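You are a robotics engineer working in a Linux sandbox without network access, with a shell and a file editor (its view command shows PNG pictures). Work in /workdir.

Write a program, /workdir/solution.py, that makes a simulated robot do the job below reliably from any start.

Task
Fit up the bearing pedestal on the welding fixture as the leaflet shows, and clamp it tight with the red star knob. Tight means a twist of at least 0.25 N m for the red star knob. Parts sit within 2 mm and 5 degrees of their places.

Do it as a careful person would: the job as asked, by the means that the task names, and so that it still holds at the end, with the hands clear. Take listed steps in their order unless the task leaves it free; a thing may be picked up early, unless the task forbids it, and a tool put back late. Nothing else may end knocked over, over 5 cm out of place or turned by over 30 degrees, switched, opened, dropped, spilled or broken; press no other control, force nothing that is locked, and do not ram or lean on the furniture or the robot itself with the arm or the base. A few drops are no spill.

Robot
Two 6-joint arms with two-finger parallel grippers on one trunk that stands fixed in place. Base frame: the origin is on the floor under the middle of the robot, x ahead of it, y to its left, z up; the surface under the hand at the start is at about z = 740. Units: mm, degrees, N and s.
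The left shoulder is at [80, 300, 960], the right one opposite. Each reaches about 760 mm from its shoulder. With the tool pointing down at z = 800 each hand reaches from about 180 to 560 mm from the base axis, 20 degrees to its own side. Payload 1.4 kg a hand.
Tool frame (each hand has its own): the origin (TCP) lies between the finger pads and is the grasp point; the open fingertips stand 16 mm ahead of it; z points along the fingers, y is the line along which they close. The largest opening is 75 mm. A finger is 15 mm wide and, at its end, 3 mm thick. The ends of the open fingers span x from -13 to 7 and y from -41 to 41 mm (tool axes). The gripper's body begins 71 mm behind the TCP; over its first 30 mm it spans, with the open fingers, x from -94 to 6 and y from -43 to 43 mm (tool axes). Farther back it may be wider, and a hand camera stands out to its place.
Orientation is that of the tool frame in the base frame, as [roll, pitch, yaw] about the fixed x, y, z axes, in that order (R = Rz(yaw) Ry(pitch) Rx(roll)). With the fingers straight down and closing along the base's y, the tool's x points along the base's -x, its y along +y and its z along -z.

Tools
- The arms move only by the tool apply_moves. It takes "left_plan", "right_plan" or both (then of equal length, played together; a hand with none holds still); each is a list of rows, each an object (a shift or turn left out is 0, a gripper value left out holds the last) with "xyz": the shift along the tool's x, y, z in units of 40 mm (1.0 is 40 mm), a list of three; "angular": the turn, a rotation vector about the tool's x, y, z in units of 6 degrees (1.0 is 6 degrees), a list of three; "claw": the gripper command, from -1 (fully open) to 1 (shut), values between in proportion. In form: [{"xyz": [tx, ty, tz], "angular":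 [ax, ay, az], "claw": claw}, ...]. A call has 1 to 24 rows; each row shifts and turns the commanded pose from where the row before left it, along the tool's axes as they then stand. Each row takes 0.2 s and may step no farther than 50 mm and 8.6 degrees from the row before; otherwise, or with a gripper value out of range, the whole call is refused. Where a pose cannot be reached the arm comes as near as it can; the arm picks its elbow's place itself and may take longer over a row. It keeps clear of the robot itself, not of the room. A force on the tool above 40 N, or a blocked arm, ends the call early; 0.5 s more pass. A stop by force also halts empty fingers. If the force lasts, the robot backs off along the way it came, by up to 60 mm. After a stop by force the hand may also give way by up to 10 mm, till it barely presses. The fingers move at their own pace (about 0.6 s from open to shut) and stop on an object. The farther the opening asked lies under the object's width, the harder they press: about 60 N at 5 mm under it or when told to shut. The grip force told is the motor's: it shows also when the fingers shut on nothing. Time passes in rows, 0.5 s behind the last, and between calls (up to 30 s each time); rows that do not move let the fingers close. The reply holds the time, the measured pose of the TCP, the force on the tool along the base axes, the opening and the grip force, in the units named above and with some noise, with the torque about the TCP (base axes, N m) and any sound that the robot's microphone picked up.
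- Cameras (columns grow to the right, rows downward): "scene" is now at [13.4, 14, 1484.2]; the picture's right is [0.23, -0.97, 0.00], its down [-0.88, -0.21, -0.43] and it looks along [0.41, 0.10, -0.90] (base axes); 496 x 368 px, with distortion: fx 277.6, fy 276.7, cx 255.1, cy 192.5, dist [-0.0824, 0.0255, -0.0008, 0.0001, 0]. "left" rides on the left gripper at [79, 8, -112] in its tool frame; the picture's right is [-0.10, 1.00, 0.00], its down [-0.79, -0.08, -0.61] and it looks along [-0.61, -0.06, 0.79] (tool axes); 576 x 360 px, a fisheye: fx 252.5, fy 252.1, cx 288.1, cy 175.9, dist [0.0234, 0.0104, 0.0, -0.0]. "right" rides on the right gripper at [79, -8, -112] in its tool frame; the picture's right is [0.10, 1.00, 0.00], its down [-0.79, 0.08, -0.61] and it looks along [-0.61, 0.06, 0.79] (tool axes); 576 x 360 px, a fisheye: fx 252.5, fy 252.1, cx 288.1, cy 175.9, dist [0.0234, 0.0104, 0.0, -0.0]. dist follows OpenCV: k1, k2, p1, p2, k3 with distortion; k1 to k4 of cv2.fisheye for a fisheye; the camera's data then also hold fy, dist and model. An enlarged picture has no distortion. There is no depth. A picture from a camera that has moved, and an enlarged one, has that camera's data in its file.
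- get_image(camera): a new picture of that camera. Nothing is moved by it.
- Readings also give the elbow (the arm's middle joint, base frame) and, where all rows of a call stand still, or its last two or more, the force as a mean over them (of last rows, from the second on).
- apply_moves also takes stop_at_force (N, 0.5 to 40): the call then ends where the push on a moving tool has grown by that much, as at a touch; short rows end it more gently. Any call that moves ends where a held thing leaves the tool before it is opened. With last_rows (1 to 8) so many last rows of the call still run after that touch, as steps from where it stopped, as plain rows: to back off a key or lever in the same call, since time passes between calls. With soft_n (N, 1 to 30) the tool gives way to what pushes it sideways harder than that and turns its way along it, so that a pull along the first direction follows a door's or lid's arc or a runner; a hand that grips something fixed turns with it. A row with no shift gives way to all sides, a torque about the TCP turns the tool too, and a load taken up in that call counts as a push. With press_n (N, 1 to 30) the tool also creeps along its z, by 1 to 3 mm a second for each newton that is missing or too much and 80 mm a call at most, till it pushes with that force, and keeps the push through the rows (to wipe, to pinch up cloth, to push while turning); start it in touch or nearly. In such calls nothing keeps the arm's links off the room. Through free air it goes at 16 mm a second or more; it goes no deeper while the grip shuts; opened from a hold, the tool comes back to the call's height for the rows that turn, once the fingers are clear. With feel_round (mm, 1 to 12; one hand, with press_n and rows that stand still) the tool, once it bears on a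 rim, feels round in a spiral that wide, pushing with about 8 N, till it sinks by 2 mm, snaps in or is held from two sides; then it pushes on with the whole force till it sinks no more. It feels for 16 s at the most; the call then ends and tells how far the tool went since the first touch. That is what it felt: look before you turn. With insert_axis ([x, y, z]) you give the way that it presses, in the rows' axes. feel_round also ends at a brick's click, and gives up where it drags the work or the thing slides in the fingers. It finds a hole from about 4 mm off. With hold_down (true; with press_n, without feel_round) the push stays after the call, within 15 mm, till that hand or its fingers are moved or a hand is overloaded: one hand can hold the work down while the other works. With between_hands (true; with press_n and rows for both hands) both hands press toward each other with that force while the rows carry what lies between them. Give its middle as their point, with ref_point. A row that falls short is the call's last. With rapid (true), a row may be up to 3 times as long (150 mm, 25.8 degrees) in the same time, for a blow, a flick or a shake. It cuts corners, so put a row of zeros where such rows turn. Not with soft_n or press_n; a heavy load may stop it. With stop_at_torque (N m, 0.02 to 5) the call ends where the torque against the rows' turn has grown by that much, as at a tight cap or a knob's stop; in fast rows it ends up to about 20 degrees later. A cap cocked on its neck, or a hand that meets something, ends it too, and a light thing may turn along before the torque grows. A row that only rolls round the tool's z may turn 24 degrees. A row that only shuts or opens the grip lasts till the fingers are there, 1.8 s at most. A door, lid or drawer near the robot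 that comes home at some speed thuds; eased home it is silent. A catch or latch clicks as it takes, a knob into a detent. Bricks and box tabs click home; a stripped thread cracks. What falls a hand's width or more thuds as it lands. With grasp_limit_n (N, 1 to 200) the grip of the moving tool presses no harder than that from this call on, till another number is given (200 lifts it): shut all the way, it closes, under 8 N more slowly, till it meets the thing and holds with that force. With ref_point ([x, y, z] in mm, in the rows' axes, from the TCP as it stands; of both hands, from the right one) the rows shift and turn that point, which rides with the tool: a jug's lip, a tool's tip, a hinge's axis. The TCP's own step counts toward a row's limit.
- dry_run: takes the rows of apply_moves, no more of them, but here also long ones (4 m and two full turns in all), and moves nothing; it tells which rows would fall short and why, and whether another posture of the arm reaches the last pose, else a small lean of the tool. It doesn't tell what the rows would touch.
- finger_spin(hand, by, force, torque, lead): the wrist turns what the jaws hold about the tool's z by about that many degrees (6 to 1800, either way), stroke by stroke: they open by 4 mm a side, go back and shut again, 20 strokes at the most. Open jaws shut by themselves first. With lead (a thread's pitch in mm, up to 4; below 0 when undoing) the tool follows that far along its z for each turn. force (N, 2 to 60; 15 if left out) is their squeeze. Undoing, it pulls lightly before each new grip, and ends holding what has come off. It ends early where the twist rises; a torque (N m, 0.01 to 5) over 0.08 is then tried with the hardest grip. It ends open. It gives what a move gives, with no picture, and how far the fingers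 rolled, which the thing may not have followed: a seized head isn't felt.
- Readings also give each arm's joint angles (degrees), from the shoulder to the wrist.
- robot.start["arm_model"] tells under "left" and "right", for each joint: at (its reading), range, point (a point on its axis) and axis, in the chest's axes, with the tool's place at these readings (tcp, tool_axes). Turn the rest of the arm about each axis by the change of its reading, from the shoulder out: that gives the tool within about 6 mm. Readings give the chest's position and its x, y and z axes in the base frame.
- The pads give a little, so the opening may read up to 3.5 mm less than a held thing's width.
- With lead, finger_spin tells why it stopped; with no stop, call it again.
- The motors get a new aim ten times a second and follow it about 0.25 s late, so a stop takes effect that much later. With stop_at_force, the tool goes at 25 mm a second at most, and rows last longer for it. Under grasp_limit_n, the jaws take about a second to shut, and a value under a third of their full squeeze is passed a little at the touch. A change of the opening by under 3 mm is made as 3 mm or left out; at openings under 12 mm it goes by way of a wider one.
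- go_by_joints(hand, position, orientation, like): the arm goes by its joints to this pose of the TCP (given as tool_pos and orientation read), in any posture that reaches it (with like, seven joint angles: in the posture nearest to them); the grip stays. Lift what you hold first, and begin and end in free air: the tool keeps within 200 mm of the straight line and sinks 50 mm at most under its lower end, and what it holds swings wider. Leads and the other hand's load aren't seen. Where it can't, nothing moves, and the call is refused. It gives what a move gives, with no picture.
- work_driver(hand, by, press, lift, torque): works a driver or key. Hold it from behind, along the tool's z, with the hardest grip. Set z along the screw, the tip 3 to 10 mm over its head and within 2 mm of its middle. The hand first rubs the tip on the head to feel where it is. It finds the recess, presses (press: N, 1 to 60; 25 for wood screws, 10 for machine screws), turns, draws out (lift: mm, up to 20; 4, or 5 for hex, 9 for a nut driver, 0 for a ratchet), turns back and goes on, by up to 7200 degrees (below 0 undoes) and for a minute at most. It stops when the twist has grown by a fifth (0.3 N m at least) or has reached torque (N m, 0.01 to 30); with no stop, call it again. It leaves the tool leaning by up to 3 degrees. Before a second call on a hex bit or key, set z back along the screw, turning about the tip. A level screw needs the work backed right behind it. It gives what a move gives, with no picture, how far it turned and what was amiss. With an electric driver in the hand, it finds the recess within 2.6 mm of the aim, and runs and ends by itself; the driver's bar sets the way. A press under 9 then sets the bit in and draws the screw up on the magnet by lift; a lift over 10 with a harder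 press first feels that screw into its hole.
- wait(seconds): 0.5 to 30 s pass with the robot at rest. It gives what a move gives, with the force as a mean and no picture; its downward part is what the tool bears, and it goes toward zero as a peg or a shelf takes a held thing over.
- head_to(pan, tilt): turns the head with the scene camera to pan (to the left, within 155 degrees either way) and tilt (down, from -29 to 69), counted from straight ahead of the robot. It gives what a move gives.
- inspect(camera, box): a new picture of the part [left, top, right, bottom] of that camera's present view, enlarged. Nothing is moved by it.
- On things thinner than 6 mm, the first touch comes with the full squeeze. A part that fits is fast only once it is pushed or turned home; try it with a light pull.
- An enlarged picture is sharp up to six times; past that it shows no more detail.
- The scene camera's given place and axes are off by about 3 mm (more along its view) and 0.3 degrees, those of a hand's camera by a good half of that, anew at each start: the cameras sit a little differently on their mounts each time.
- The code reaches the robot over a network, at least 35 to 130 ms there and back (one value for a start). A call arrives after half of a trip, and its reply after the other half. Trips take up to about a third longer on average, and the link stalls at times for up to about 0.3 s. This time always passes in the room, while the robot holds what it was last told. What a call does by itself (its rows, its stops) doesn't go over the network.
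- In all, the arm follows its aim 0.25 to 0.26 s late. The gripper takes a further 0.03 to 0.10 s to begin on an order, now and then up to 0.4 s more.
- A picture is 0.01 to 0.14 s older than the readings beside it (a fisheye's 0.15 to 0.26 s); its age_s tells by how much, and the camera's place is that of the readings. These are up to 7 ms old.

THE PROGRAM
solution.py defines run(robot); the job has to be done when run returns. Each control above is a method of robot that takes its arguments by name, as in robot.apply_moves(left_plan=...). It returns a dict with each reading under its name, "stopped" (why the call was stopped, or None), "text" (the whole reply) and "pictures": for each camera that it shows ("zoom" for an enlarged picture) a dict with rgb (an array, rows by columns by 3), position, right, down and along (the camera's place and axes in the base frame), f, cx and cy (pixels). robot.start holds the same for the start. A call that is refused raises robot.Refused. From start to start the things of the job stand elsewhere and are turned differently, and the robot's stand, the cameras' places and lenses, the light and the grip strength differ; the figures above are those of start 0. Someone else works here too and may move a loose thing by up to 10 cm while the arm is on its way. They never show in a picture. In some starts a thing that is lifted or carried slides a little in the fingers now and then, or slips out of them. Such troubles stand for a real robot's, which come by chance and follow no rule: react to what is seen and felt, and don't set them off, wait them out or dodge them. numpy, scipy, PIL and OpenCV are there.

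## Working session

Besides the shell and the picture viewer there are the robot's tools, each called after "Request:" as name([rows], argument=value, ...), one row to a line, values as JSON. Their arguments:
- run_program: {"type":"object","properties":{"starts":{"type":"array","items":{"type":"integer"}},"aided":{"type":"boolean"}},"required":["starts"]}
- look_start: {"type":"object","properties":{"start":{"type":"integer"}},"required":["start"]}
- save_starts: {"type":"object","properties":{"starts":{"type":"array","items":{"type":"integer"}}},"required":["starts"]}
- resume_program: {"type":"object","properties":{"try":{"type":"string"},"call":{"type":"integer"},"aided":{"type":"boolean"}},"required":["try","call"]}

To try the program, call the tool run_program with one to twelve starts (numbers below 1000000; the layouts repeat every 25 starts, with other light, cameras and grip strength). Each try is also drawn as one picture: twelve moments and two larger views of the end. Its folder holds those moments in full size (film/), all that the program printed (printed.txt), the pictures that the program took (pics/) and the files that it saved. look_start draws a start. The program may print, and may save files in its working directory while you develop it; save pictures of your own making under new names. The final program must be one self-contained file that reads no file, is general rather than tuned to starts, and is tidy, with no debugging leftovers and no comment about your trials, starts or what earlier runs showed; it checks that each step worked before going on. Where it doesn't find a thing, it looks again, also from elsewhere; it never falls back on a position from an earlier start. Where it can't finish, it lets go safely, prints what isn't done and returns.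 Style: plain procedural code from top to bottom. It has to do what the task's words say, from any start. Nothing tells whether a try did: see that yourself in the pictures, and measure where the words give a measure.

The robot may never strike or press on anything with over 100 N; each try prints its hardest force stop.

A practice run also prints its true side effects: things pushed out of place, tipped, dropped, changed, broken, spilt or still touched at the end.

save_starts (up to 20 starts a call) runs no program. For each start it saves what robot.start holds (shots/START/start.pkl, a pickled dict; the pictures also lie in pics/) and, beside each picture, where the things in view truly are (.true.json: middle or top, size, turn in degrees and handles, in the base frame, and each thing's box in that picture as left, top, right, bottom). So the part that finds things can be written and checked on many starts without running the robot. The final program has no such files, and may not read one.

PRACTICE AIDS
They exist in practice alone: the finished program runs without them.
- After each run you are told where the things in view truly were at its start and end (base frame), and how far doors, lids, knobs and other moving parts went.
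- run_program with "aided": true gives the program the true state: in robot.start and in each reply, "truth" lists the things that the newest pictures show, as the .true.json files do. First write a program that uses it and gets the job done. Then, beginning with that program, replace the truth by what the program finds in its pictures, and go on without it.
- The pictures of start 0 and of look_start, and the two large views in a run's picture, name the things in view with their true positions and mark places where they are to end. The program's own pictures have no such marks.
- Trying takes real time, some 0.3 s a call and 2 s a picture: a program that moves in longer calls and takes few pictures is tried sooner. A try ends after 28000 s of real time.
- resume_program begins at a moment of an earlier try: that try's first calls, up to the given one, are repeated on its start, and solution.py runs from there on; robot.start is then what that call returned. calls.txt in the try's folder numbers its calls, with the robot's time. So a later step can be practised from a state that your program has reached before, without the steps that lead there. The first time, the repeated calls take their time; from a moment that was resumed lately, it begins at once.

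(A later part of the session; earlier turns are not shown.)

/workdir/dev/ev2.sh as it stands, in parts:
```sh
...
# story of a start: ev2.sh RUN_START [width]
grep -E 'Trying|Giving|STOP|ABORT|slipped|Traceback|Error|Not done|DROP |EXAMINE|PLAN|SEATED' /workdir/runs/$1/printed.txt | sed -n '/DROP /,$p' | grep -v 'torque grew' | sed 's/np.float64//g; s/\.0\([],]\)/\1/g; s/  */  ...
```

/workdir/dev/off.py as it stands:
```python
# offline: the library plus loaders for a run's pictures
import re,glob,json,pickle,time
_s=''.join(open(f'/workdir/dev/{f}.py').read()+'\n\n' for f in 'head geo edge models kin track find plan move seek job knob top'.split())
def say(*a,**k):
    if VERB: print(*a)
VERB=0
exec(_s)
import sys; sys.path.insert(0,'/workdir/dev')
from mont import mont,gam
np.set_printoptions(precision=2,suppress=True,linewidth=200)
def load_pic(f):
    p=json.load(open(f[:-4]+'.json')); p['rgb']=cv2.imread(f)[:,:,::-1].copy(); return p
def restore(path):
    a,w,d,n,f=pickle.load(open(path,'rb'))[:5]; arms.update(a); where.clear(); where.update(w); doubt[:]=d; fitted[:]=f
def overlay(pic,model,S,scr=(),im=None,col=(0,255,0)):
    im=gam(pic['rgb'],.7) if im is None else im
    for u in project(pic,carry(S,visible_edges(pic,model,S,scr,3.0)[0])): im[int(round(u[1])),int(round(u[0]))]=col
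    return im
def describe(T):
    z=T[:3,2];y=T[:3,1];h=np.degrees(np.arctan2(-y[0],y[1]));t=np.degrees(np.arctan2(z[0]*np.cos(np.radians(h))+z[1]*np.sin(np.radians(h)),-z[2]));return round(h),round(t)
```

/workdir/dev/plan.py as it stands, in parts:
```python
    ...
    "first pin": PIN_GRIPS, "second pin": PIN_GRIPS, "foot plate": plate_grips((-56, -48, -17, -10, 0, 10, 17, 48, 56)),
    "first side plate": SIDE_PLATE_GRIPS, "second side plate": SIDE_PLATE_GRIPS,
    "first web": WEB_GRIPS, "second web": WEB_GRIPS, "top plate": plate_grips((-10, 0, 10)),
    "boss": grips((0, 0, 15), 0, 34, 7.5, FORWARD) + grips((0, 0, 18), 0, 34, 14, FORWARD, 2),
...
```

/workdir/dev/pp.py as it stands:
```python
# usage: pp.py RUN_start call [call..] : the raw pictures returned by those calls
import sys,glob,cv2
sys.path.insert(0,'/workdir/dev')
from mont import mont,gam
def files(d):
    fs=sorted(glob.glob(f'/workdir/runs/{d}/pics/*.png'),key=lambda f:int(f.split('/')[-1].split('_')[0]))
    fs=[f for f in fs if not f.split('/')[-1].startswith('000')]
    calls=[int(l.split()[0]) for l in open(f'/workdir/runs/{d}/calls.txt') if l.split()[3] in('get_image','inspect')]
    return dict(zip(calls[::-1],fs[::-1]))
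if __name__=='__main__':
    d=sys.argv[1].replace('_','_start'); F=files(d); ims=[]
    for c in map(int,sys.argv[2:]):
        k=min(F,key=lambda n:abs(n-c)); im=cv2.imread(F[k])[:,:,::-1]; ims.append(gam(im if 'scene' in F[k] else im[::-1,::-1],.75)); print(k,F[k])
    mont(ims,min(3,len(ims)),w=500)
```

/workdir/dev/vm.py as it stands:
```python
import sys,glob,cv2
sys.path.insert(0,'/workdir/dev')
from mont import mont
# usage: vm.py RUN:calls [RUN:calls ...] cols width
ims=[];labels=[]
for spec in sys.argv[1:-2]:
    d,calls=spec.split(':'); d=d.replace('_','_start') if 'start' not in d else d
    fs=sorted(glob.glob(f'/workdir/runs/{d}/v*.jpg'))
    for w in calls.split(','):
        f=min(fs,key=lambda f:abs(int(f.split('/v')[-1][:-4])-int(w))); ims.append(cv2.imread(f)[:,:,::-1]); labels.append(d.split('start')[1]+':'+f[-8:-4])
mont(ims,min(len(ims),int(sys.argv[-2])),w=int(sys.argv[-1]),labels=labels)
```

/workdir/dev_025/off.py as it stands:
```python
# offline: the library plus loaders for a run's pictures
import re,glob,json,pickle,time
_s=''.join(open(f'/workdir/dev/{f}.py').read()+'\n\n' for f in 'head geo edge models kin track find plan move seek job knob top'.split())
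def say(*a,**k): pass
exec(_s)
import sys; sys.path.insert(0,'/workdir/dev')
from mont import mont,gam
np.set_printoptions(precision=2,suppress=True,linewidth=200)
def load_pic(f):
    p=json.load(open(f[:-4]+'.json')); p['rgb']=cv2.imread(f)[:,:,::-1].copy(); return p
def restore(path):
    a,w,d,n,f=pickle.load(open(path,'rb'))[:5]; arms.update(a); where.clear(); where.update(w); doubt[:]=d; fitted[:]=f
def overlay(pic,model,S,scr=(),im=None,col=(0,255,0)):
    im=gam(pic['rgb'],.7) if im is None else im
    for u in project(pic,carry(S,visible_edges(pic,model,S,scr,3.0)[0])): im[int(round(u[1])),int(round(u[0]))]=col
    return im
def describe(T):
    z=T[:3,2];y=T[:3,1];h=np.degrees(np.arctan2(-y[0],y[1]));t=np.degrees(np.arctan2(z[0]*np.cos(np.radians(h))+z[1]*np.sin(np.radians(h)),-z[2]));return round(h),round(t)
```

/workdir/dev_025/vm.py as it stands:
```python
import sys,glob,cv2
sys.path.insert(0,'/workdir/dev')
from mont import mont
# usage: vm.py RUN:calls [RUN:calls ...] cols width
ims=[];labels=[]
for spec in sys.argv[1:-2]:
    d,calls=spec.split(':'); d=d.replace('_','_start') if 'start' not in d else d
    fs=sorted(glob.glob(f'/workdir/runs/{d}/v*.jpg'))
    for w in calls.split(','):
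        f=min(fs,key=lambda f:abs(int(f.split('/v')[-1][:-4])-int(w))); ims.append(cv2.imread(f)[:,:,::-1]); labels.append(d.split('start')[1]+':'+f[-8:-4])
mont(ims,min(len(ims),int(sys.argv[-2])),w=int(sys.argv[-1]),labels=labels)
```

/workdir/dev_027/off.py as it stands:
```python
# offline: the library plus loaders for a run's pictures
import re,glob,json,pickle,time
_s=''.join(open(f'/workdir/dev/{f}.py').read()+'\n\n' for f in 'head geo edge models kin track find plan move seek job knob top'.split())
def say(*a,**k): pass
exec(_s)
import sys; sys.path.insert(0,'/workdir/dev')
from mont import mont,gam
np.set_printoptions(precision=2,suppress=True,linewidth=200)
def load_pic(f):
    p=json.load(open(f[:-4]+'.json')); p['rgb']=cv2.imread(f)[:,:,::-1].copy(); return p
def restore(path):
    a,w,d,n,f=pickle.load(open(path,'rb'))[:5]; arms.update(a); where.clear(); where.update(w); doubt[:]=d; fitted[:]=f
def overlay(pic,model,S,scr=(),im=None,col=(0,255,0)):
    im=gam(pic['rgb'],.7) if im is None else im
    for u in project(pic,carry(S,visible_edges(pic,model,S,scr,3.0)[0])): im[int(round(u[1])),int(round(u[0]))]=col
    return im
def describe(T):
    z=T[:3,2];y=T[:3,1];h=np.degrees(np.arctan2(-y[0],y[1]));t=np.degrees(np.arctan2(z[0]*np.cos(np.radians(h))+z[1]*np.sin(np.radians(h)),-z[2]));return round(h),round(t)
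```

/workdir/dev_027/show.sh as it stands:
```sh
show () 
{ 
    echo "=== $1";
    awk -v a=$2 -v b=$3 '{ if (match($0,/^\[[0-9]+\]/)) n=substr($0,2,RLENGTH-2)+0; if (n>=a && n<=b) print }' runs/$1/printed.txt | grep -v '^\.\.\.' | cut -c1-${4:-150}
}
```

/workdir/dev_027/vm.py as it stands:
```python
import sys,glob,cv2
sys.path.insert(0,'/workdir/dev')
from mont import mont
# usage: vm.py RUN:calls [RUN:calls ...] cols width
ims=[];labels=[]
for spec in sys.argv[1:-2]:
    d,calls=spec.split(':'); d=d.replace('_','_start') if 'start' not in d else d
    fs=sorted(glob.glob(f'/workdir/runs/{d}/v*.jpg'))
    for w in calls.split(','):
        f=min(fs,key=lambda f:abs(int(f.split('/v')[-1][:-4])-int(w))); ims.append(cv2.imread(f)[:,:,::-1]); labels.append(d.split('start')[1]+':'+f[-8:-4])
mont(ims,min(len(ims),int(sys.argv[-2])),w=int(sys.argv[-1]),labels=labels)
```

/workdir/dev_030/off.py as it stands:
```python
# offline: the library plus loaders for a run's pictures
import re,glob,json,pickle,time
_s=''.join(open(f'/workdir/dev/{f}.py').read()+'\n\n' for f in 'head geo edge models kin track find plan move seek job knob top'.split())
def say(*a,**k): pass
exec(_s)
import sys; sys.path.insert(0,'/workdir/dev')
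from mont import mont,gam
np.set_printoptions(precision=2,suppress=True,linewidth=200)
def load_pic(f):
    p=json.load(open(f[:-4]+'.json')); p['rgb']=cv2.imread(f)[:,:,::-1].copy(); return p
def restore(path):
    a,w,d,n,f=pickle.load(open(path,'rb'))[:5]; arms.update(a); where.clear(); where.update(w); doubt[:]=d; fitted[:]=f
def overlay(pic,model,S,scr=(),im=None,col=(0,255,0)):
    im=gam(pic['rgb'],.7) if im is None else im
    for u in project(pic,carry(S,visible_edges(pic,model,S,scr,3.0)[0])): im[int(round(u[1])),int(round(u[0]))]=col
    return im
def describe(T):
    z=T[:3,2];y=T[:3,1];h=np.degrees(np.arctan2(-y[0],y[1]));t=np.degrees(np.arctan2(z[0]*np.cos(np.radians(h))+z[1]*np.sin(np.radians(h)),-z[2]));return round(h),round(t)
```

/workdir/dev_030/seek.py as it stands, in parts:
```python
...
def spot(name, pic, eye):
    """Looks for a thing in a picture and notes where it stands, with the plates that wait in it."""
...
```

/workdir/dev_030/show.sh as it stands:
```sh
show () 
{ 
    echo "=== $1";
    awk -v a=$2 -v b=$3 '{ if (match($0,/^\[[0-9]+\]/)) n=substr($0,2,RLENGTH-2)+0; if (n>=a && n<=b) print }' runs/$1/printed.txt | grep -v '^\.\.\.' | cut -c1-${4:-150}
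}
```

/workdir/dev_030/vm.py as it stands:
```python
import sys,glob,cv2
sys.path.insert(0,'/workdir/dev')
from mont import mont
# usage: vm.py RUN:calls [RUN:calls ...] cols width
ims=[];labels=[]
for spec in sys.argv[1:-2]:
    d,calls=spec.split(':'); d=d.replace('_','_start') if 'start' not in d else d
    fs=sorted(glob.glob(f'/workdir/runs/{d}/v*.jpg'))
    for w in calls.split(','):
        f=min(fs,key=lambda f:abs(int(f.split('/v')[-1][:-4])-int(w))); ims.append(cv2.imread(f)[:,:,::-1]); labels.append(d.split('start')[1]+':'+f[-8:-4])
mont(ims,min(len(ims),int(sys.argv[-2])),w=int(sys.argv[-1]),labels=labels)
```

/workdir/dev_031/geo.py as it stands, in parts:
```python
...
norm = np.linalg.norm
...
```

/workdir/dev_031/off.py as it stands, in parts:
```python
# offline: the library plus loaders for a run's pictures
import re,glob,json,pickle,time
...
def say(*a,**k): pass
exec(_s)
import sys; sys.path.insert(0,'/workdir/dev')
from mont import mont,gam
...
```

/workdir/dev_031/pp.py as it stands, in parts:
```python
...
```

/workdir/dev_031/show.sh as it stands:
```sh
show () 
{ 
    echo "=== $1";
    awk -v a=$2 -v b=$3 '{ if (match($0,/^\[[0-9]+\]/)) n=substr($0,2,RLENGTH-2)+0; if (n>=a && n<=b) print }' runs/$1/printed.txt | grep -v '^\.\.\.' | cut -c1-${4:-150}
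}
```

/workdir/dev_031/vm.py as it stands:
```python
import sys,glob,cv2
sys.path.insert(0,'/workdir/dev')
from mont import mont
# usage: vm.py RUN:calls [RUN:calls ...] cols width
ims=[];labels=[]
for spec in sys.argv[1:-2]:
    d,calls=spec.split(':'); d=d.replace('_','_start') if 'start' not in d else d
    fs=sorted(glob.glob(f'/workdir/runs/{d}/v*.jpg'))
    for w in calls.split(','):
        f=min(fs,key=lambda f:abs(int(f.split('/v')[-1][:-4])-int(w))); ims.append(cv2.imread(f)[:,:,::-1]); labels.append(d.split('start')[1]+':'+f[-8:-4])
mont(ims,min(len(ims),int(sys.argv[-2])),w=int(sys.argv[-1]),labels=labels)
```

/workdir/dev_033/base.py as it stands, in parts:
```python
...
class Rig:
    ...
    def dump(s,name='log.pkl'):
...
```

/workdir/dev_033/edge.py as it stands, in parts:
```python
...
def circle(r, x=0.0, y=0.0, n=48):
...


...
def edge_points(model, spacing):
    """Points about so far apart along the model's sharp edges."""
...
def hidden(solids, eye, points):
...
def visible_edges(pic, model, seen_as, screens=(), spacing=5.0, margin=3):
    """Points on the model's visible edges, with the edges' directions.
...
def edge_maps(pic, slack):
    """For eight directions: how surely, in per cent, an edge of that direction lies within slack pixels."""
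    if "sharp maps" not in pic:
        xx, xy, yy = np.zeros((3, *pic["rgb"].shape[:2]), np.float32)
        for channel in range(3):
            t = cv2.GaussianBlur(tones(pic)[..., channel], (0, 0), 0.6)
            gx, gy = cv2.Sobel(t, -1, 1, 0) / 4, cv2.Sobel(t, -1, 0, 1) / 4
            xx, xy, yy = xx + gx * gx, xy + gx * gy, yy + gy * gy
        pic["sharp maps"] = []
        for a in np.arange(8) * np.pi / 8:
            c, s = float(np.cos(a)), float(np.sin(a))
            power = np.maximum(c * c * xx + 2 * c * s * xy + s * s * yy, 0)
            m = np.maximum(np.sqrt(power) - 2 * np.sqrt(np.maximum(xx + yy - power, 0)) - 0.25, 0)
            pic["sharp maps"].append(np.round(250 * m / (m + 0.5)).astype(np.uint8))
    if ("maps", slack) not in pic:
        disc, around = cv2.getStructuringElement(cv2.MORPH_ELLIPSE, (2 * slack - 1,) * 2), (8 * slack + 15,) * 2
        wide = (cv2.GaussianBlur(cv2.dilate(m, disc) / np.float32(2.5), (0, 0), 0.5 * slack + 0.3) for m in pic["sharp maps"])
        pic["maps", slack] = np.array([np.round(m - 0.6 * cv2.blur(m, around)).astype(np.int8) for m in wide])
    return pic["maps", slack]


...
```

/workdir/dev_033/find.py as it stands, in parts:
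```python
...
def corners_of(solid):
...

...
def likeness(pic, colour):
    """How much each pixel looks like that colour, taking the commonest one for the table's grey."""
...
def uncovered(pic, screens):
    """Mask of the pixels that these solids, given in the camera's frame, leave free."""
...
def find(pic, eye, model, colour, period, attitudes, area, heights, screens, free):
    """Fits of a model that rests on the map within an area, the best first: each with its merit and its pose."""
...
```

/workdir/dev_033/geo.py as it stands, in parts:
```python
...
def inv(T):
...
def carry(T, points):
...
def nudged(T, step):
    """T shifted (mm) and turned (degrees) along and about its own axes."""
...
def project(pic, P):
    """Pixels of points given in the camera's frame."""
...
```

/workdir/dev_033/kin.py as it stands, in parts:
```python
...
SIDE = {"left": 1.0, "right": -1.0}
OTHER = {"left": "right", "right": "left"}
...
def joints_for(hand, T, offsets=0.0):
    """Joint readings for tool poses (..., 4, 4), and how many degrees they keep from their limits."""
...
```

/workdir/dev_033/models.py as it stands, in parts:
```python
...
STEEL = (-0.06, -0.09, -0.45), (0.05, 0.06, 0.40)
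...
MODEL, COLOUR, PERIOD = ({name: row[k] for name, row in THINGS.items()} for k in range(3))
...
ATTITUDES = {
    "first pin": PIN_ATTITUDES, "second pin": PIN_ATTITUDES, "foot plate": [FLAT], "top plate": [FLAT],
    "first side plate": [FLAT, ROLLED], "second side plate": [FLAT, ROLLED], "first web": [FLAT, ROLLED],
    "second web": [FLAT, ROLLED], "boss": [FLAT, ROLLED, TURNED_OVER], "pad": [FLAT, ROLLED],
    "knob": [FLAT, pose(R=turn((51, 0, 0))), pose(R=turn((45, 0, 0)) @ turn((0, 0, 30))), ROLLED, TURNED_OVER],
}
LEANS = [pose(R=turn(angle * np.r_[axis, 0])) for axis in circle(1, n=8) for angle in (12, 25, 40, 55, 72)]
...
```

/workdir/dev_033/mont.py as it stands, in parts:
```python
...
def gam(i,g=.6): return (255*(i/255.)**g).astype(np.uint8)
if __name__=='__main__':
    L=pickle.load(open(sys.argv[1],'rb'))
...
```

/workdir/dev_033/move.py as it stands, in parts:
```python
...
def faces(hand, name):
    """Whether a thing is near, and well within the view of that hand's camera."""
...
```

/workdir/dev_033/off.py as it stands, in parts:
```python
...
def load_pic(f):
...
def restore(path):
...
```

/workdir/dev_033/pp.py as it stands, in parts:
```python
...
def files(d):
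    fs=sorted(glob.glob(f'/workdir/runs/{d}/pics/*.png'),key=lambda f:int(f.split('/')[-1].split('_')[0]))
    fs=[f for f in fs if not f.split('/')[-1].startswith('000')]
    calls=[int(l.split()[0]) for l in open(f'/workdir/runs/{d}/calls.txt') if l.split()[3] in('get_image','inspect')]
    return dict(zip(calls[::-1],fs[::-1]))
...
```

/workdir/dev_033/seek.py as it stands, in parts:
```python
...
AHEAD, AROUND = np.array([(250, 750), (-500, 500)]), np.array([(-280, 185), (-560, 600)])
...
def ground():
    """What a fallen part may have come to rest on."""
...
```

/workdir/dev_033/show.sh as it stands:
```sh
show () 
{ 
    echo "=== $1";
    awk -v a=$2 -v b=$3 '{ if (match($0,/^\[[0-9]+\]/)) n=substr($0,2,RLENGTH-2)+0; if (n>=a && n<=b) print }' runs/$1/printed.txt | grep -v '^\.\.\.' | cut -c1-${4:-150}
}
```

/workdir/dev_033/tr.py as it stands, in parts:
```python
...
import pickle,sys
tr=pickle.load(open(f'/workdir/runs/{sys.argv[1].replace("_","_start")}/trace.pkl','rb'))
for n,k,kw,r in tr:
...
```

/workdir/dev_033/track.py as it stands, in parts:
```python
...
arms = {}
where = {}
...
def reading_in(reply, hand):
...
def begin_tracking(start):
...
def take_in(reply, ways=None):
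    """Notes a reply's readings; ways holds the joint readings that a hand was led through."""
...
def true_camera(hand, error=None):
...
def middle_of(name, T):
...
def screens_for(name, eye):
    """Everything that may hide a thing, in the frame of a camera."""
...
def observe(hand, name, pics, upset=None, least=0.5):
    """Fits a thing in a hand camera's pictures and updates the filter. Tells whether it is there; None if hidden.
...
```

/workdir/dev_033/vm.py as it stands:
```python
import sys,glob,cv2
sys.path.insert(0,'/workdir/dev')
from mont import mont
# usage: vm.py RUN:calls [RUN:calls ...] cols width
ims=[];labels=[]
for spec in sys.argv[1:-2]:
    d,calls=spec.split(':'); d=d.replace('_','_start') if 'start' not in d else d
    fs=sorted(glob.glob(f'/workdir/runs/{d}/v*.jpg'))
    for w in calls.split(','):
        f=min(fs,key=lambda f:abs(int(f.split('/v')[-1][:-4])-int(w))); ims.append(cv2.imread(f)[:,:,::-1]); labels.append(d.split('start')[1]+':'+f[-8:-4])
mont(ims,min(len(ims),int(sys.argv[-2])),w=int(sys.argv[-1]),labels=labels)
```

```bash
cd /workdir; mkdir -p /tmp/cases; cat > /tmp/mk.py <<'E'
exec(open('/workdir/dev/off.py').read())
from pp import files
MAN={('034_start65','second web',480):(429,-290,769),('034_start70','first web',0):(598,-373,743),('034_start73','second side plate',0):(500,-242,781),('034_start68','boss',0):(389,344,766),('034_start74','first side plate',0):(581,-60,743)}
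n=0
for f in sorted(glob.glob('/workdir/runs/0[23][08]*/case_*.pkl')):
    c=pickle.load(open(f,'rb'))
    if not c['true']: continue
    for k,v in enumerate(c['views'][:1]):
        raw={a:b for a,b in v['raw'].items() if a!='tones'}
        pickle.dump(dict(name=c['name'],pic=raw,eye=v['eye'],screens=v['screens'],where=c['where'],spot=v['spot'],true=np.array(c['true']['centre']),tilt=c['true']['tilt'],zooms=[{a:b for a,b in v['zoom'].items() if a!='tones'}],hand=v['hand']),open(f"/tmp/cases/{f.split('/')[3].replace('start','')}_{c['name'].replace(' ','-')}.pkl",'wb'));n+=1
for d in sorted(glob.glob('/workdir/runs/03[1-4]_start*')):
    run=d.split('/')[-1];L=open(d+'/printed.txt').read().replace('np.float64','').split('\n')
    ex=[i for i,l in enumerate(L) if 'EXAMINE' in l]
    if not ex: continue
    F=files(run);calls={int(l.split()[0]):l.split()[3] for l in open(d+'/calls.txt')};tr=pickle.load(open(d+'/trace.pkl','rb'));seen={}
    for i in ex:
        m=re.match(r'\[(\d+)\] EXAMINE ([a-z ]+) \[([^\]]*)\] (.*)',L[i]);call,name=int(m[1]),m[2];spot=np.array(m[3].split(),float);fits=eval(m[4])
        true=next((np.array(v,float) for k,v in MAN.items() if k[:2]==(run,name) and call>k[2]),None)
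        if true is None:
            nxt=next((l for l in L[i+1:] if 'EXAMINE' in l or 'gripped' in l),'')
            if 'gripped' not in nxt or not fits: continue
            true=np.array(fits[0][3])
        if np.abs(true[:2]-spot[:2]).max()>190: continue
        seen[name]=seen.get(name,0)+1
        if seen[name]>3: continue
        g=max(c for c in calls if c<=call and calls[c]=='get_image');pic=load_pic(F[g]);hand=F[g].split('_')[-1][:-4]
        restore(f"{d}/cp_{max(int(x.split('_')[-1][:-4]) for x in glob.glob(d+'/cp_*') if int(x.split('_')[-1][:-4])<call)}.pkl")
        where.pop(name,None)
        take_in([t for t in tr if t[0]<g][-1][3]);arms[hand]['parked']=False;arms[OTHER[hand]]['parked']=True
        for big in ('fixture','rack'):
            if faces(hand,big): observe(hand,big,[pic])
        eye=true_camera(hand)
        pickle.dump(dict(name=name,pic={a:b for a,b in pic.items() if isinstance(a,str) and a not in('tones','sharp maps')},eye=eye,screens=screens_for(name,eye),where=dict(where),spot=spot,true=true,tilt=None,zooms=[load_pic(F[c]) for c in range(g+1,call+1)],hand=hand),open(f"/tmp/cases/{run.replace('start','')}_{call}_{name.replace(' ','-')}.pkl",'wb'));n+=1
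print(n)
E
OMP_NUM_THREADS=1 python3 /tmp/mk.py; ls /tmp/cases | sed 's/.*_//' | sort | uniq -c | tr '\n' ' '; du -sh /tmp/cases
```

```text
108
     13 boss.pkl      13 first-pin.pkl       8 first-side-plate.pkl       6 first-web.pkl      12 foot-plate.pkl      13 knob.pkl      11 pad.pkl       9 second-pin.pkl       9 second-side-plate.pkl       9 second-web.pkl       5 top-plate.pkl 1.1G	/tmp/cases
```

```bash
cd /workdir; cat > /tmp/bm.py <<'E'
exec(open('/workdir/dev/off.py').read())
import os
def novel(pic, eye, screens):
    free = uncovered(pic, [s for s in screens if norm(corners_of(s), axis=1).max() < 200])
    for other in where:
        seen_as = inv(eye) @ where[other]
        u, v = np.round(project(pic, carry(seen_as, visible_edges(pic, MODEL[other], seen_as, screens, 1.0)[0]))).astype(int).T
        free[v, u] = 0
    return cv2.erode(free, np.ones((5, 5)))
def hue_share(name, pic, eye, T, screens):
    middle = middle_of(name, T)
    P = carry(inv(eye), middle + 0.75 * (carry(T, edge_points(MODEL[name], 5)) - middle))
    P = P[~hidden(screens, np.zeros(3), P)]
    if not len(P): return 0,(0,0,0)
    likeness(pic, COLOUR[name])
    at = project(pic, P)[None].astype(np.float32)
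    h=np.array([cv2.remap(x, at, None, cv2.INTER_NEAREST)[0] for x in pic['hues']]).T
    z=(h[:,:2]-COLOUR[name][0][:2])/COLOUR[name][1][:2]
    return (norm(z,axis=1)<2.5).mean(), np.median(h,0)
def gen(c,mode):
    name,pic,eye,screens=c['name'],c['pic'],c['eye'],c['screens']
    attitudes = ATTITUDES[name] + [lean @ ATTITUDES[name][-1] for lean in LEANS if COLOUR[name] == STEEL]
    if mode=='old':
        return find(pic, eye, MODEL[name], COLOUR[name], PERIOD[name], attitudes, c['spot'][:2, None] + (-100, 100), ground(), screens, np.ones(pic["rgb"].shape[:2], np.uint8))
    area=np.clip(c['spot'][:2, None] + (-170, 170),*(AROUND+where['fixture'][:2,3:]).T[:,:,None])
    return find(pic, eye, MODEL[name], COLOUR[name], PERIOD[name], attitudes, area, ground(), screens, novel(pic,eye,screens))
if __name__=='__main__':
  begin_tracking(pickle.load(open('/workdir/shots/0/start.pkl','rb')))
  mode=sys.argv[1];os.makedirs(f'/tmp/fits_{mode}',exist_ok=True)
  for f in sorted(glob.glob('/tmp/cases/*'+(sys.argv[3] if len(sys.argv)>3 else '')+'*'))[eval(sys.argv[2])]:
    c=pickle.load(open(f,'rb'));where.clear();where.update(c['where']);t0=time.time();name=c['name']
    fits=gen(c,mode);tag=f.split('/')[-1][:-4]
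    pickle.dump(fits,open(f'/tmp/fits_{mode}/{tag}.pkl','wb'))
    hit=[k for k,(m,T) in enumerate(fits) if norm(middle_of(name,T)-c['true'])<9]
    wrong=[m for m,T in fits if norm(middle_of(name,T)-c['true'])>25]
    print(tag,'rank',hit[0] if hit else 'MISS',f"m {fits[hit[0]][0]:.2f}" if hit else '',f"w {max(wrong,default=0):.2f}",'d',round(np.abs(c['true']-c['spot'])[:2].max()),'tilt',c['tilt'],f'{time.time()-t0:.0f}s',flush=True)
E
(OMP_NUM_THREADS=1 python3 /tmp/bm.py old 'slice(None)' > /tmp/b_old.txt 2>&1 &); OMP_NUM_THREADS=1 timeout 570 python3 /tmp/bm.py new 'slice(None)' > /tmp/b_new.txt 2>&1; wc -l /tmp/b_old.txt /tmp/b_new.txt; tail -3 /tmp/b_new.txt
```

```text
  52 /tmp/b_old.txt
  33 /tmp/b_new.txt
  85 total
030_26_foot-plate rank 0 m 1.07 w 0.75 d 2 tilt 0 30s
030_26_knob rank 0 m 0.85 w 0.46 d 6 tilt 0 12s
030_26_pad rank 0 m 1.15 w 0.39 d 1 tilt 0 3s
```

```bash
cd /workdir; OMP_NUM_THREADS=1 timeout 1500 python3 /tmp/bm.py new 'slice(33,None)' >> /tmp/b_new.txt 2>&1; wc -l /tmp/b_old.txt /tmp/b_new.txt; paste -d'|' <(cut -c1-80 /tmp/b_old.txt) <(cut -d' ' -f2- /tmp/b_new.txt) | grep -v 'rank 0.*|rank 0'
```

```text
Still running in the background as job /tmp/bash_jobs.1000/07ffdd17f1e6 (pid 11864).
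```

```bash
sleep 200; wc -l /tmp/b_old.txt /tmp/b_new.txt; paste -d'|' <(cut -c1-80 /tmp/b_old.txt) <(cut -d' ' -f2- /tmp/b_new.txt) | grep -v 'rank 0.*|rank 0'
```

```text
  108 /tmp/b_old.txt
   87 /tmp/b_new.txt
  195 total
028_20_boss rank 2 m 1.00 w 1.15 d 5 tilt 0 3s|rank 0 m 1.00 w 0.51 d 5 tilt 0 3s
028_20_first-side-plate rank MISS  w 0.90 d 25 tilt 55 17s|rank MISS  w 0.94 d 25 tilt 55 32s
030_21_first-pin rank MISS  w 1.08 d 191 tilt 75 4s|rank MISS  w 1.08 d 191 tilt 75 4s
030_21_second-web rank 1 m 0.99 w 1.09 d 67 tilt 90 42s|rank 0 m 1.00 w 0.92 d 67 tilt 90 59s
030_22_boss rank MISS  w 0.87 d 16 tilt 90 4s|rank 4 m 0.76 w 0.35 d 16 tilt 90 3s
030_22_second-side-plate rank 1 m 0.82 w 0.86 d 7 tilt 0 15s|rank 11 m 0.78 w 0.95 d 7 tilt 0 34s
030_28_second-web rank MISS  w 1.10 d 2 tilt 0 42s|rank MISS  w 0.93 d 2 tilt 0 85s
030_33_boss rank 5 m 0.59 w 1.06 d 28 tilt 90 4s|rank 0 m 0.92 w 0.47 d 28 tilt 90 4s
030_33_second-side-plate rank MISS  w 0.82 d 5 tilt 0 15s|rank MISS  w 0.82 d 5 tilt 0 46s
030_37_second-web rank 1 m 1.06 w 1.10 d 29 tilt 121 45s|rank 0 m 1.04 w 0.00 d 29 tilt 121 76s
032_57_478_top-plate rank 0 m 0.97 w 0.92 d 24 tilt None 30s|rank 1 m 0.97 w 0.99 d 24 tilt None 62s
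033_18_515_first-web rank MISS  w 1.02 d 6 tilt None 52s|rank MISS  w 0.84 d 6 tilt None 53s
034_60_220_first-side-plate rank MISS  w 0.89 d 25 tilt None 21s|rank 2 m 0.81 w 0.92 d 25 tilt None 30s
034_61_265_second-side-plate rank MISS  w 0.79 d 0 tilt None 21s|rank MISS  w 1.00 d 0 tilt None 29s
034_63_290_second-side-plate rank MISS  w 0.89 d 3 tilt None 20s|rank 1 m 0.91 w 0.96 d 3 tilt None 35s
034_65_356_second-side-plate rank MISS  w 0.76 d 1 tilt None 23s|rank MISS  w 0.88 d 1 tilt None 41s
034_65_499_second-web rank MISS  w 0.84 d 9 tilt None 58s|rank MISS  w 0.89 d 9 tilt None 63s
034_65_683_second-web rank MISS  w 1.03 d 43 tilt None 60s|
034_66_115_second-pin rank 0 m 0.97 w 0.74 d 57 tilt None 4s|
034_66_451_first-web rank MISS  w 0.88 d 2 tilt None 58s|
034_66_681_pad rank 1 m 0.99 w 1.00 d 43 tilt None 3s|
034_66_764_knob rank 0 m 0.91 w 0.77 d 2 tilt None 11s|
034_68_294_second-side-plate rank 7 m 0.61 w 0.80 d 3 tilt None 23s|
034_68_469_second-web rank 0 m 1.13 w 1.00 d 21 tilt None 60s|
034_68_597_top-plate rank 1 m 1.03 w 1.08 d 9 tilt None 33s|
034_68_693_boss rank MISS  w 0.99 d 93 tilt None 5s|
034_68_701_boss rank MISS  w 1.07 d 93 tilt None 5s|
034_68_803_boss rank MISS  w 0.87 d 93 tilt None 5s|
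034_68_97_second-pin rank 0 m 1.03 w 0.55 d 69 tilt None 4s|
034_70_225_first-side-plate rank MISS  w 0.92 d 1 tilt None 23s|
034_70_377_first-web rank MISS  w 0.92 d 170 tilt None 57s|
034_70_401_first-web rank MISS  w 1.02 d 132 tilt None 51s|
034_73_321_second-side-plate rank MISS  w 0.90 d 86 tilt None 18s|
034_73_334_second-side-plate rank MISS  w 0.86 d 162 tilt None 22s|
034_73_342_second-side-plate rank MISS  w 0.96 d 162 tilt None 25s|
034_74_210_first-side-plate rank 0 m 0.99 w 0.83 d 92 tilt None 25s|
034_74_221_first-side-plate rank 0 m 1.10 w 0.90 d 2 tilt None 26s|
034_74_232_first-side-plate rank 0 m 1.05 w 0.89 d 1 tilt None 25s|
```

```bash
cd /workdir; cat dev/tr.py; python3 dev/tr.py 034_60 312 320; python3 dev/tr.py 034_60 402 415; source dev/show.sh; show 034_start60 262 313 130 | grep -v ' down ' | sed 's/np.float64//g'; show 034_start60 319 345 130
```

```text
# usage: tr.py RUN_start a b : the moves between those calls
import pickle,sys
tr=pickle.load(open(f'/workdir/runs/{sys.argv[1].replace("_","_start")}/trace.pkl','rb'))
for n,k,kw,r in tr:
    if int(sys.argv[2])<=n<=int(sys.argv[3]):
        for h in ('left','right'):
            pl=kw.get(h+'_plan')
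            if pl:
                q=r[h+'_joint angles']
                print(n,h[0],len(pl),*r[h+'_tool_pos'],'q',*[round(x) for x in q[:2]+q[3:]],'F',*[round(x) for x in r[h+'_ft_force']],'T',*[round(x,1) for x in r[h+'_torque']],'o',r[h+'_opening'],'SHORT' if 'out of reach' in r['text'] else '')
314 r 3 298.3 -483.9 858.7 q -37 22 107 52 90 0 F 3 -2 0 T 0.1 0.0 0.0 o 49.6 
315 r 22 347.1 -548.1 836.0 q -60 37 102 46 57 78 F 0 0 3 T 0.0 0.1 0.1 o 49.6 
316 r 8 349.2 -546.1 832.4 q -61 38 103 44 54 77 F -4 0 14 T -1.4 0.8 -0.6 o 49.2 
318 r 3 347.7 -545.3 835.2 q -61 38 103 45 54 77 F -1 1 2 T -0.3 0.1 -0.2 o 53.2 
319 r 13 349.9 -543.0 867.8 q -60 34 101 51 54 77 F 0 -2 -3 T -0.0 -0.1 0.0 o 53.6 
320 r 3 349.8 -543.0 868.3 q -60 34 101 51 54 77 F 0 1 -1 T -0.0 -0.1 0.0 o 49.6 
403 r 3 359.5 -543.2 764.8 q -59 52 98 40 54 74 F -1 8 -2 T 0.2 -0.3 -0.2 o 53.6 
404 r 12 358.8 -541.5 769.5 q -59 50 99 40 55 76 F 2 1 -7 T 0.6 -0.3 0.2 o 53.6 
406 r 3 358.9 -540.9 768.8 q -59 50 99 40 55 76 F 1 -1 -2 T 0.2 -0.1 0.1 o 57.6 
407 r 13 356.6 -535.4 817.5 q -59 43 99 48 54 76 F 1 2 -4 T 0.1 -0.1 -0.1 o 57.2 
408 r 4 356.6 -535.2 825.3 q -59 42 99 50 54 76 F 1 2 -4 T 0.1 -0.1 -0.1 o 57.2 
409 r 3 357.2 -538.0 826.6 q -59 42 99 49 54 76 F 1 -1 -3 T 0.0 -0.0 -0.1 o 49.2 
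410 r 5 356.2 -542.2 829.2 q -59 42 97 51 56 75 F -1 7 -1 T -0.0 -0.0 -0.3 o 48.8 
411 r 7 353.5 -540.6 822.5 q -59 43 97 51 55 73 F -8 15 30 T -3.4 1.6 -1.5 o 48.0 
414 r 10 357.0 -537.3 813.2 q -59 45 97 49 54 73 F 4 -2 -4 T 0.1 -0.1 0.0 o 49.2 
=== 034_start60
[262]   see right first side plate 0.83 [ 0.41 -0.12  0.95 -0.13 -0.05 -0.01] 
[262] SEATED? first side plate [447.01  41.57  89.64] [ 403.53 -192.31  -41.57]
[262] CHECKPOINT first side plate t 429 real 475
[262] PLAN first side plate right (-150, -35) (0, 55) 13.8 47 49.4 True [ 343.42 -464.87  744.43] 90 0
[269]   see right first side plate 0.74 [ 0.66  0.23 -0.86 -0.05 -0.21  0.11] 
[272]   see right first side plate 0.79 [ 0.27 -0.13  0.23 -0.06 -0.09  0.09] UP
[277] gripped first side plate 46.8 [-1.19 -0.92 -1.38 -0.91  0.2   0.28]
[280]   see right first side plate 0.82 [-0.65 -0.61 -0.72 -0.08  0.06 -0.21] 
[281] STOP stopped in row 5 (right hand): the held thing left the tool; the commanded pose is now the measured one
Trying again: the right hand met something.
The first side plate has slipped out of the fingers.
[284] CHECKPOINT first side plate t 469 real 508
[289] EXAMINE first side plate [ 315.84 -482.53  859.37] [(310, (0.8), 90, [296.0, -488.0, 743.0]), (31, (0.34
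[291]   see right first side plate 0.8 [ 0.16 -0.5  -0.17 -0.06  0.02  0.21] 
[291] PLAN first side plate right (-141, -34) (0, 55) 13.7 47 49.4 True [ 319.36 -469.44  742.75] 89 0
[296]   see right first side plate 0.09 [ 7.62  0.12 -1.16 -0.01 -3.12  0.03] UP
[300]   see right first side plate 0.05 [ 7.74  0.23  2.3  -0.07 -2.34  0.04] UP
[303]   see right first side plate 0.04 [ 4.84  0.15  0.79 -0.04 -0.83  0.05] UP
Trying again: the first side plate is not where it was.
[306] CHECKPOINT first side plate t 528 real 608
[311] EXAMINE first side plate [ 296.29 -487.83  743.04] [(271, (0.74), 90, [361.0, -537.0, 743.0])]
[313]   see right first side plate 0.73 [ 0.19  0.   -0.32  0.1  -0.01  0.2 ] 
[313] PLAN first side plate right (-143, -35) (0, 55) 13.7 47 49.4 True [ 385.26 -519.43  742.88] 90 0
=== 034_start60
[319] CHECKPOINT first side plate t 568 real 667
[319] PLAN first side plate right (-143, -35) (0, 55) 13.7 47 49.4 True [ 385.26 -519.43  742.88] 90 0
[324]   see right first side plate 0.82 [ 1.42  1.66  0.75 -0.15  0.03  0.11] 
[327]   see right first side plate 0.8 [ 0.11  0.09 -0.99  0.1   0.14 -0.04] 
[328]     down 16.9 stuck 1 miss [ 1.17 -2.09  0.2 ] lead [-0.8 -0.9 -0.5] F [-1.22  7.58  6.67]
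[333]     down 13.6 stuck 1 miss [ 0.59 -0.48  0.05] lead [ 6.41 -6.63  3.39] F [-4.95 13.12  7.12]
[336]   see right first side plate 0.8 [ 0.76  1.08  1.2  -0.05  0.01  0.1 ] 
[341]     down 7.3 stuck 1 miss [ 0.7  -0.26  0.15] lead [-1.21 -7.   -5.14] F [-2.69 11.67  9.43]
[344]   see right first side plate 0.83 [ 1.29 -0.11  0.95 -0.1   0.08  0.09] 
```

```bash
cd /workdir; python3 dev/vm.py 034_60:268,280,296,325,335,390 3 400
```

```text
(no output)
```

View /tmp/a.png

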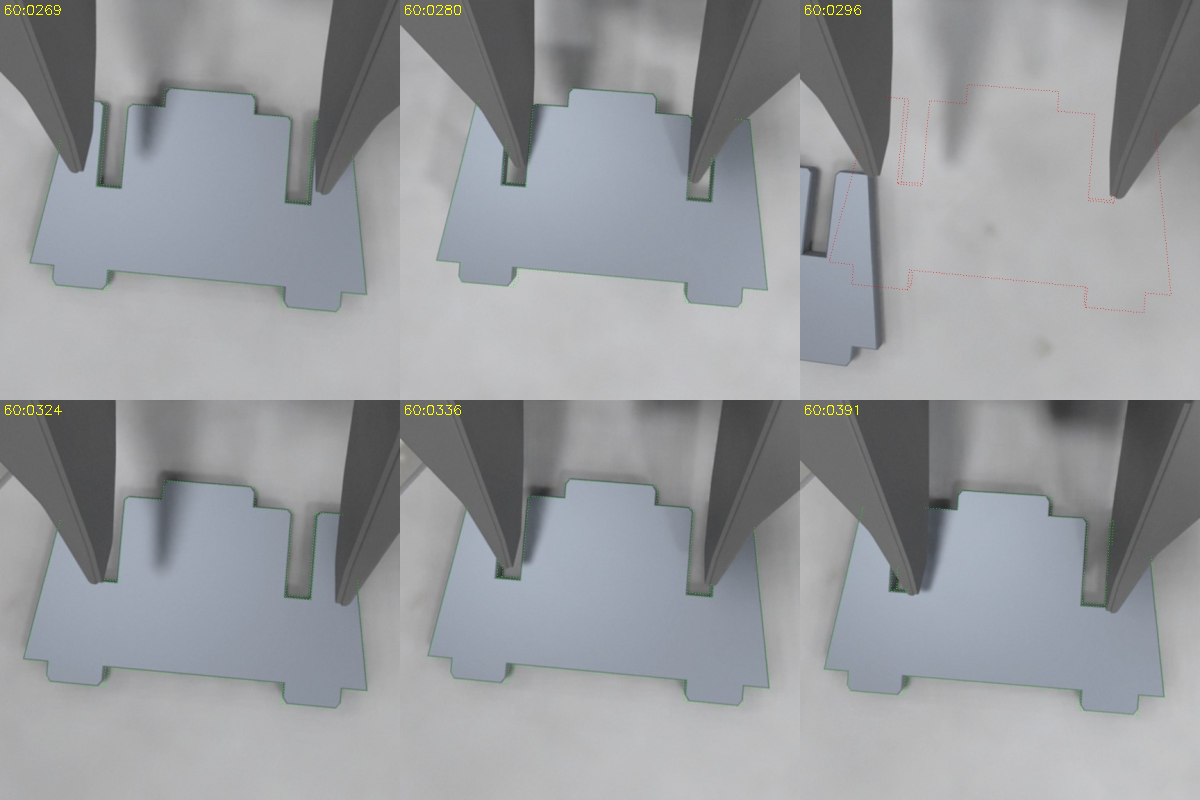

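```bash
cd /workdir; cat > /tmp/q5.py <<'E'
import pickle,glob,numpy as np,cv2
ok=[];bad=[]
for f in sorted(glob.glob('/workdir/runs/03*/trace.pkl')+glob.glob('/workdir/runs/02[5-9]*/trace.pkl')):
    try: tr=pickle.load(open(f,'rb')) or []
    except Exception: continue
    for n,k,kw,r in tr:
        for h in ('left','right'):
            if kw.get(h+'_plan'):
                q=r[h+'_joint angles'];q=q[:2]+q[3:]
                s=r.get('stopped') or ''
                if 'passed its limit' in s or 'blocked' in s: bad.append(q);print(f.split('/')[3],n,h,[round(x) for x in q],s[-75:-38])
                else: ok.append(q)
ok=np.array(ok);bad=np.array(bad)
im=np.full((600,1200,3),255,np.uint8)
def P1(q): return int(300+q[5]*2.4),int(300-(q[4]-90)*3.2)
def P2(q): return int(900+q[5]*2.4),int(300-q[3]*3.2)
for v in range(-90,91,30):
    cv2.line(im,(0,int(300-v*3.2)),(1200,int(300-v*3.2)),(200,200,200));cv2.putText(im,str(v),(590,int(300-v*3.2)),0,.4,(0,0,0))
    for o in (300,900): cv2.line(im,(int(o+v*2.4),0),(int(o+v*2.4),600),(200,200,200));cv2.putText(im,str(v),(int(o+v*2.4),595),0,.4,(0,0,0))
for q in ok: cv2.circle(im,P1(q),1,(0,130,0));cv2.circle(im,P2(q),1,(0,130,0))
for q in bad: cv2.circle(im,P1(q),3,(0,0,255));cv2.circle(im,P2(q),3,(0,0,255))
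cv2.imwrite('/tmp/a.png',im)
E
python3 /tmp/q5.py | awk '{k=$1; c[k]++; if (c[k]<=2) print}'
```

```text
028_start21 36 left [9, 69, 32, 56, 42, -77] adings are from after the stop); the 
028_start21 37 left [9, 69, 33, 57, 42, -77] adings are from after the stop); the 
030_start37 234 right [-43, 32, 68, 69, 94, 5] ight hand): the arm was blocked; the 
032_start4 729 right [32, 42, 58, 77, 78, -73] adings are from after the stop); the 
032_start4 744 right [32, 43, 57, 78, 78, -85] adings are from after the stop); the 
032_start54 679 right [32, 42, 58, 76, 78, -74] adings are from after the stop); the 
032_start54 695 right [32, 43, 58, 77, 77, -95] adings are from after the stop); the 
032_start6 135 left [33, 67, 40, 48, 95, -15] ked (hand on something outside); the 
032_start6 474 right [6, 59, 62, 45, 34, -80] ked (hand on something outside); the 
034_start60 316 right [-61, 38, 103, 44, 54, 77] adings are from after the stop); the 
034_start60 404 right [-59, 50, 99, 40, 55, 76] adings are from after the stop); the 
```

View /tmp/a.png

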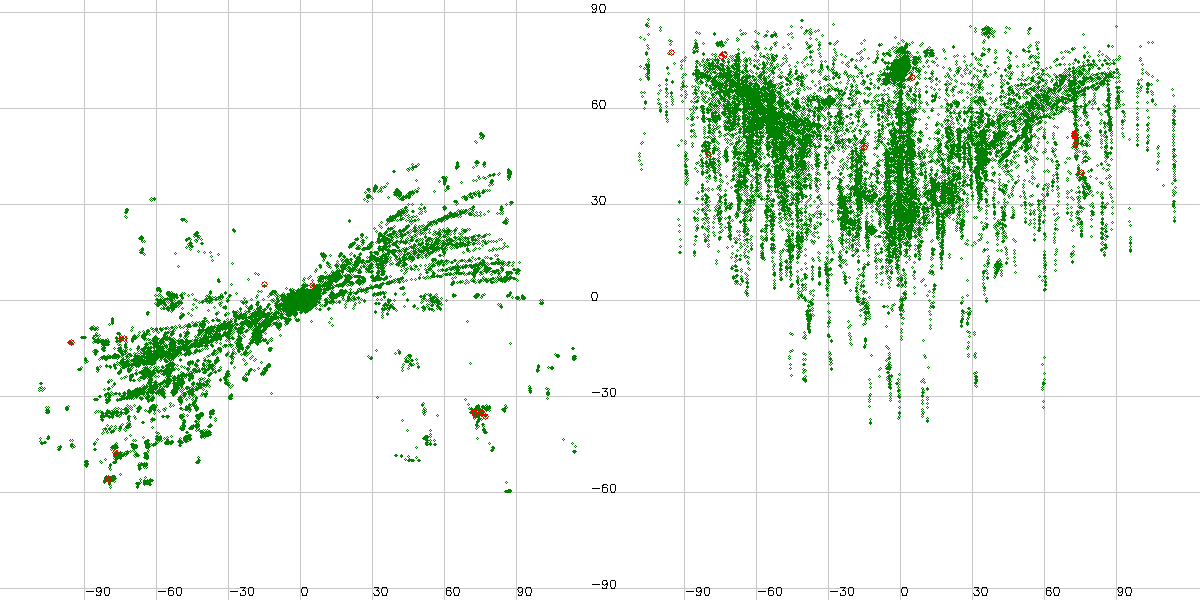

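```bash
cd /workdir; cat > /tmp/x.py <<'E'
exec(open('/workdir/dev/off.py').read())
def show(run,a,b):
    tr=pickle.load(open(f'/workdir/runs/{run}/trace.pkl','rb'));prev=None
    for n,k,kw,r in tr:
        for h in SIDE:
            if a<=n<=b and kw.get(h+'_plan'):
                T=reading_in(prev,h);qs=[]
                for row in kw[h+'_plan']:
                    T=nudged(T,np.r_[np.array(row.get('xyz',[0]*3))*40,np.array(row.get('angular',[0]*3))*6]);qs.append(joints_for(h,T)[0])
                print(n,'from',np.array(prev[h+'_joint angles']),'to',qs[-1].round(1),'got',np.array(r[h+'_joint angles']),r[h+'_ft_force'],r[h+'_torque'],'dt',round(r['t']-prev['t'],1),len(qs))
                if r['stopped']: print('   ',r['stopped'][:150])
        prev=r
show('034_start60',315,316);show('034_start60',321,326);show('034_start60',410,420);show('028_start21',35,37)
E
python3 /tmp/x.py | cut -c1-260;  python3 - <<'E'
import pickle
tr=pickle.load(open('/workdir/runs/034_start60/trace.pkl','rb'))
print([r['text'] for n,k,kw,r in tr if n==316][0][:900])
E
```

```text
315 from [-37.3  22.1   0.  106.6  52.   90.5  -0.3] to [-60.4  36.9 103.1  45.2  56.1  78.7] got [-60.4  36.9   0.  102.4  45.8  56.9  77.8] [-0.3, 0.5, 3.0] [0.0, 0.08, 0.05] dt 5.0 22
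316 from [-60.4  36.9   0.  102.4  45.8  56.9  77.8] to [-60.5  41.9 104.3  39.   56.1  78.6] got [-60.9  38.1   0.  103.3  44.   53.7  77.3] [-3.5, -0.3, 14.3] [-1.4, 0.81, -0.58] dt 1.6 8
    stopped in row 6 (right hand): the force on the tool passed its limit at 48 N (the readings are from after the stop); the commanded pose is now the me
321 from [-60.5  33.8   0.  100.9  51.4  54.   77.4] to [-60.5  38.5 103.6  43.1  56.1  78.7] got [-60.3  38.3   0.  103.2  44.5  55.8  78.4] [-0.7, 0.2, 3.2] [-0.1, 0.06, -0.06] dt 1.8 6
322 from [-60.3  38.3   0.  103.2  44.5  55.8  78.4] to [-60.5  41.9 104.3  39.   56.1  78.6] got [-60.4  41.7   0.  104.6  40.2  55.8  78.6] [0.1, 2.6, 3.5] [-0.21, 0.15, -0.2] dt 1.9 7
325 from [-60.4  41.7   0.  104.6  40.2  55.8  78.6] to [-60.6  45.6 104.2  35.3  56.2  78.5] got [-60.6  46.    0.  104.3  36.   55.8  78.6] [-1.2, 8.3, 2.3] [0.13, -0.08, -0.12] dt 2.7 8
410 from [-59.   41.8   0.   98.7  49.   54.2  75.6] to [-59.1  41.6  97.1  48.4  56.8  74.7] got [-58.9  41.8   0.   96.9  50.9  55.6  75.1] [-1.0, 7.2, -1.1] [-0.01, -0.01, -0.27] dt 1.6 5
411 from [-58.9  41.8   0.   96.9  50.9  55.6  75.1] to [-59.2  44.8  97.9  44.5  56.8  74.6] got [-59.4  43.3   0.   96.9  50.7  54.8  73.1] [-7.8, 15.1, 30.5] [-3.41, 1.55, -1.48] dt 1.9 7
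414 from [-59.4  43.3   0.   96.9  50.7  54.8  73.1] to [-58.9  49.3  97.7  40.6  57.   74.1] got [-59.   44.7   0.   97.4  48.7  53.8  73.1] [4.5, -2.4, -3.9] [0.15, -0.08, 0.03] dt 1.8 10
    stopped in row 4 (right hand): the force on the tool passed its limit at 50 N (the readings are from after the stop); the commanded pose is now the me
416 from [-59.1  43.7   0.   97.5  50.2  53.7  73.1] to [-59.2  43.7  97.5  50.3  53.7  73. ] got [-59.2  43.7   0.   97.5  50.7  53.7  73.1] [3.1, 2.3, -2.3] [0.08, -0.07, -0.02] dt 1.2 3
417 from [-59.2  43.7   0.   97.5  50.7  53.7  73.1] to [-59.   38.2  95.3  58.5  53.8  73.2] got [-59.   38.4   0.   95.3  57.3  53.9  73.2] [1.2, -1.4, -3.1] [0.0, -0.07, -0.01] dt 3.1 13
418 from [-59.   38.4   0.   95.3  57.3  53.9  73.2] to [-59.   38.4  95.1  57.5  54.   73.1] got [-59.   38.    0.   95.5  57.3  54.1  73.3] [3.0, -5.0, -1.7] [0.05, 0.0, -0.03] dt 3.1 3
419 from [-59.   38.    0.   95.5  57.3  54.1  73.3] to [-58.8  42.2  96.9  48.4  56.9  74.2] got [-58.8  41.2   0.   97.   49.9  56.   73.3] [-1.2, 1.9, 11.5] [-1.29, 0.55, -0.38] dt 1.8 6
420 from [-58.8  41.2   0.   97.   49.9  56.   73.3] to [-58.9  45.3  97.6  44.6  56.9  74.2] got [-59.2  41.9   0.   96.1  51.5  54.6  72.8] [-2.0, -1.6, 13.4] [-1.46, 0.76, -0.49] dt 1.8 7
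    stopped in row 5 (right hand): the force on the tool passed its limit at 47 N (the readings are from after the stop); the commanded pose is now the me
35 from [-89.2  14.    0.   81.9  68.8  88.5  -5.9] to [-21.2  51.9  45.8  60.1  55.8 -54.7] got [-21.1  51.3   0.   46.4  59.3  56.7 -54. ] [-9.4, -4.8, -1.3] [0.04, 0.01, 0.06] dt 5.1 22
36 from [-21.1  51.3   0.   46.4  59.3  56.7 -54. ] to [  9.3  71.5  24.8  58.2  42.  -76.5] got [  9.4  69.    0.   32.3  56.5  42.2 -76.9] [-5.7, 0.1, -3.4] [0.03, 0.08, 0.03] dt 4.0 16
    stopped in row 16 (left hand): the force on the tool passed its limit at 40 N (the readings are from after the stop); the commanded pose is now the me
37 from [  9.4  69.    0.   32.3  56.5  42.2 -76.9] to [  9.2  65.8  28.6  61.3  42.  -76.9] got [  9.4  69.1   0.   33.   57.1  42.2 -76.9] [8.2, -0.2, -1.1] [0.01, 0.03, -0.02] dt 1.1 13
    stopped in row 3 (left hand): the force on the tool passed its limit at 40 N (the readings are from after the stop); the commanded pose is now the mea
t: 559.8
left_tool_pos: [86.3, 645.9, 999.0]
left_orientation: [-178.8, 10.7, -92.2]
left_ft_force: [0.7, 2.7, 2.1]
left_torque: [0.01, 0.02, -0.02]
left_opening: 39.6
left_gripper_force: 0.1
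left_joint angles: [-86.3, 16.5, 0.0, 80.4, 72.4, 89.0, 1.5]
left_elbow: [65.9, 395.1, 1212.9]
right_tool_pos: [349.2, -546.1, 832.4]
right_orientation: [177.4, -36.6, 40.8]
right_ft_force: [-3.5, -0.3, 14.3]
right_torque: [-1.4, 0.81, -0.58]
right_opening: 49.2
right_gripper_force: 0.0
right_joint angles: [-60.9, 38.1, 0.0, 103.3, 44.0, 53.7, 77.3]
right_elbow: [149.0, -460.0, 1168.0]
right joints allow a turn about the tool's z of: [40.0, -200.0]
chest position: [-0.2, 0.3, 960.0]
chest axes: [[1.0, 0.0, 0.0002], [0.0, 1.0, -0.0003], [-0.0002, 0.0003, 1.0]]
head pan, tilt: [0.1, 58.0]
stops so far: 1, the hardest at 48 N
stopped in row 6 (right hand): the force on the tool passed its limit at 48 N
```

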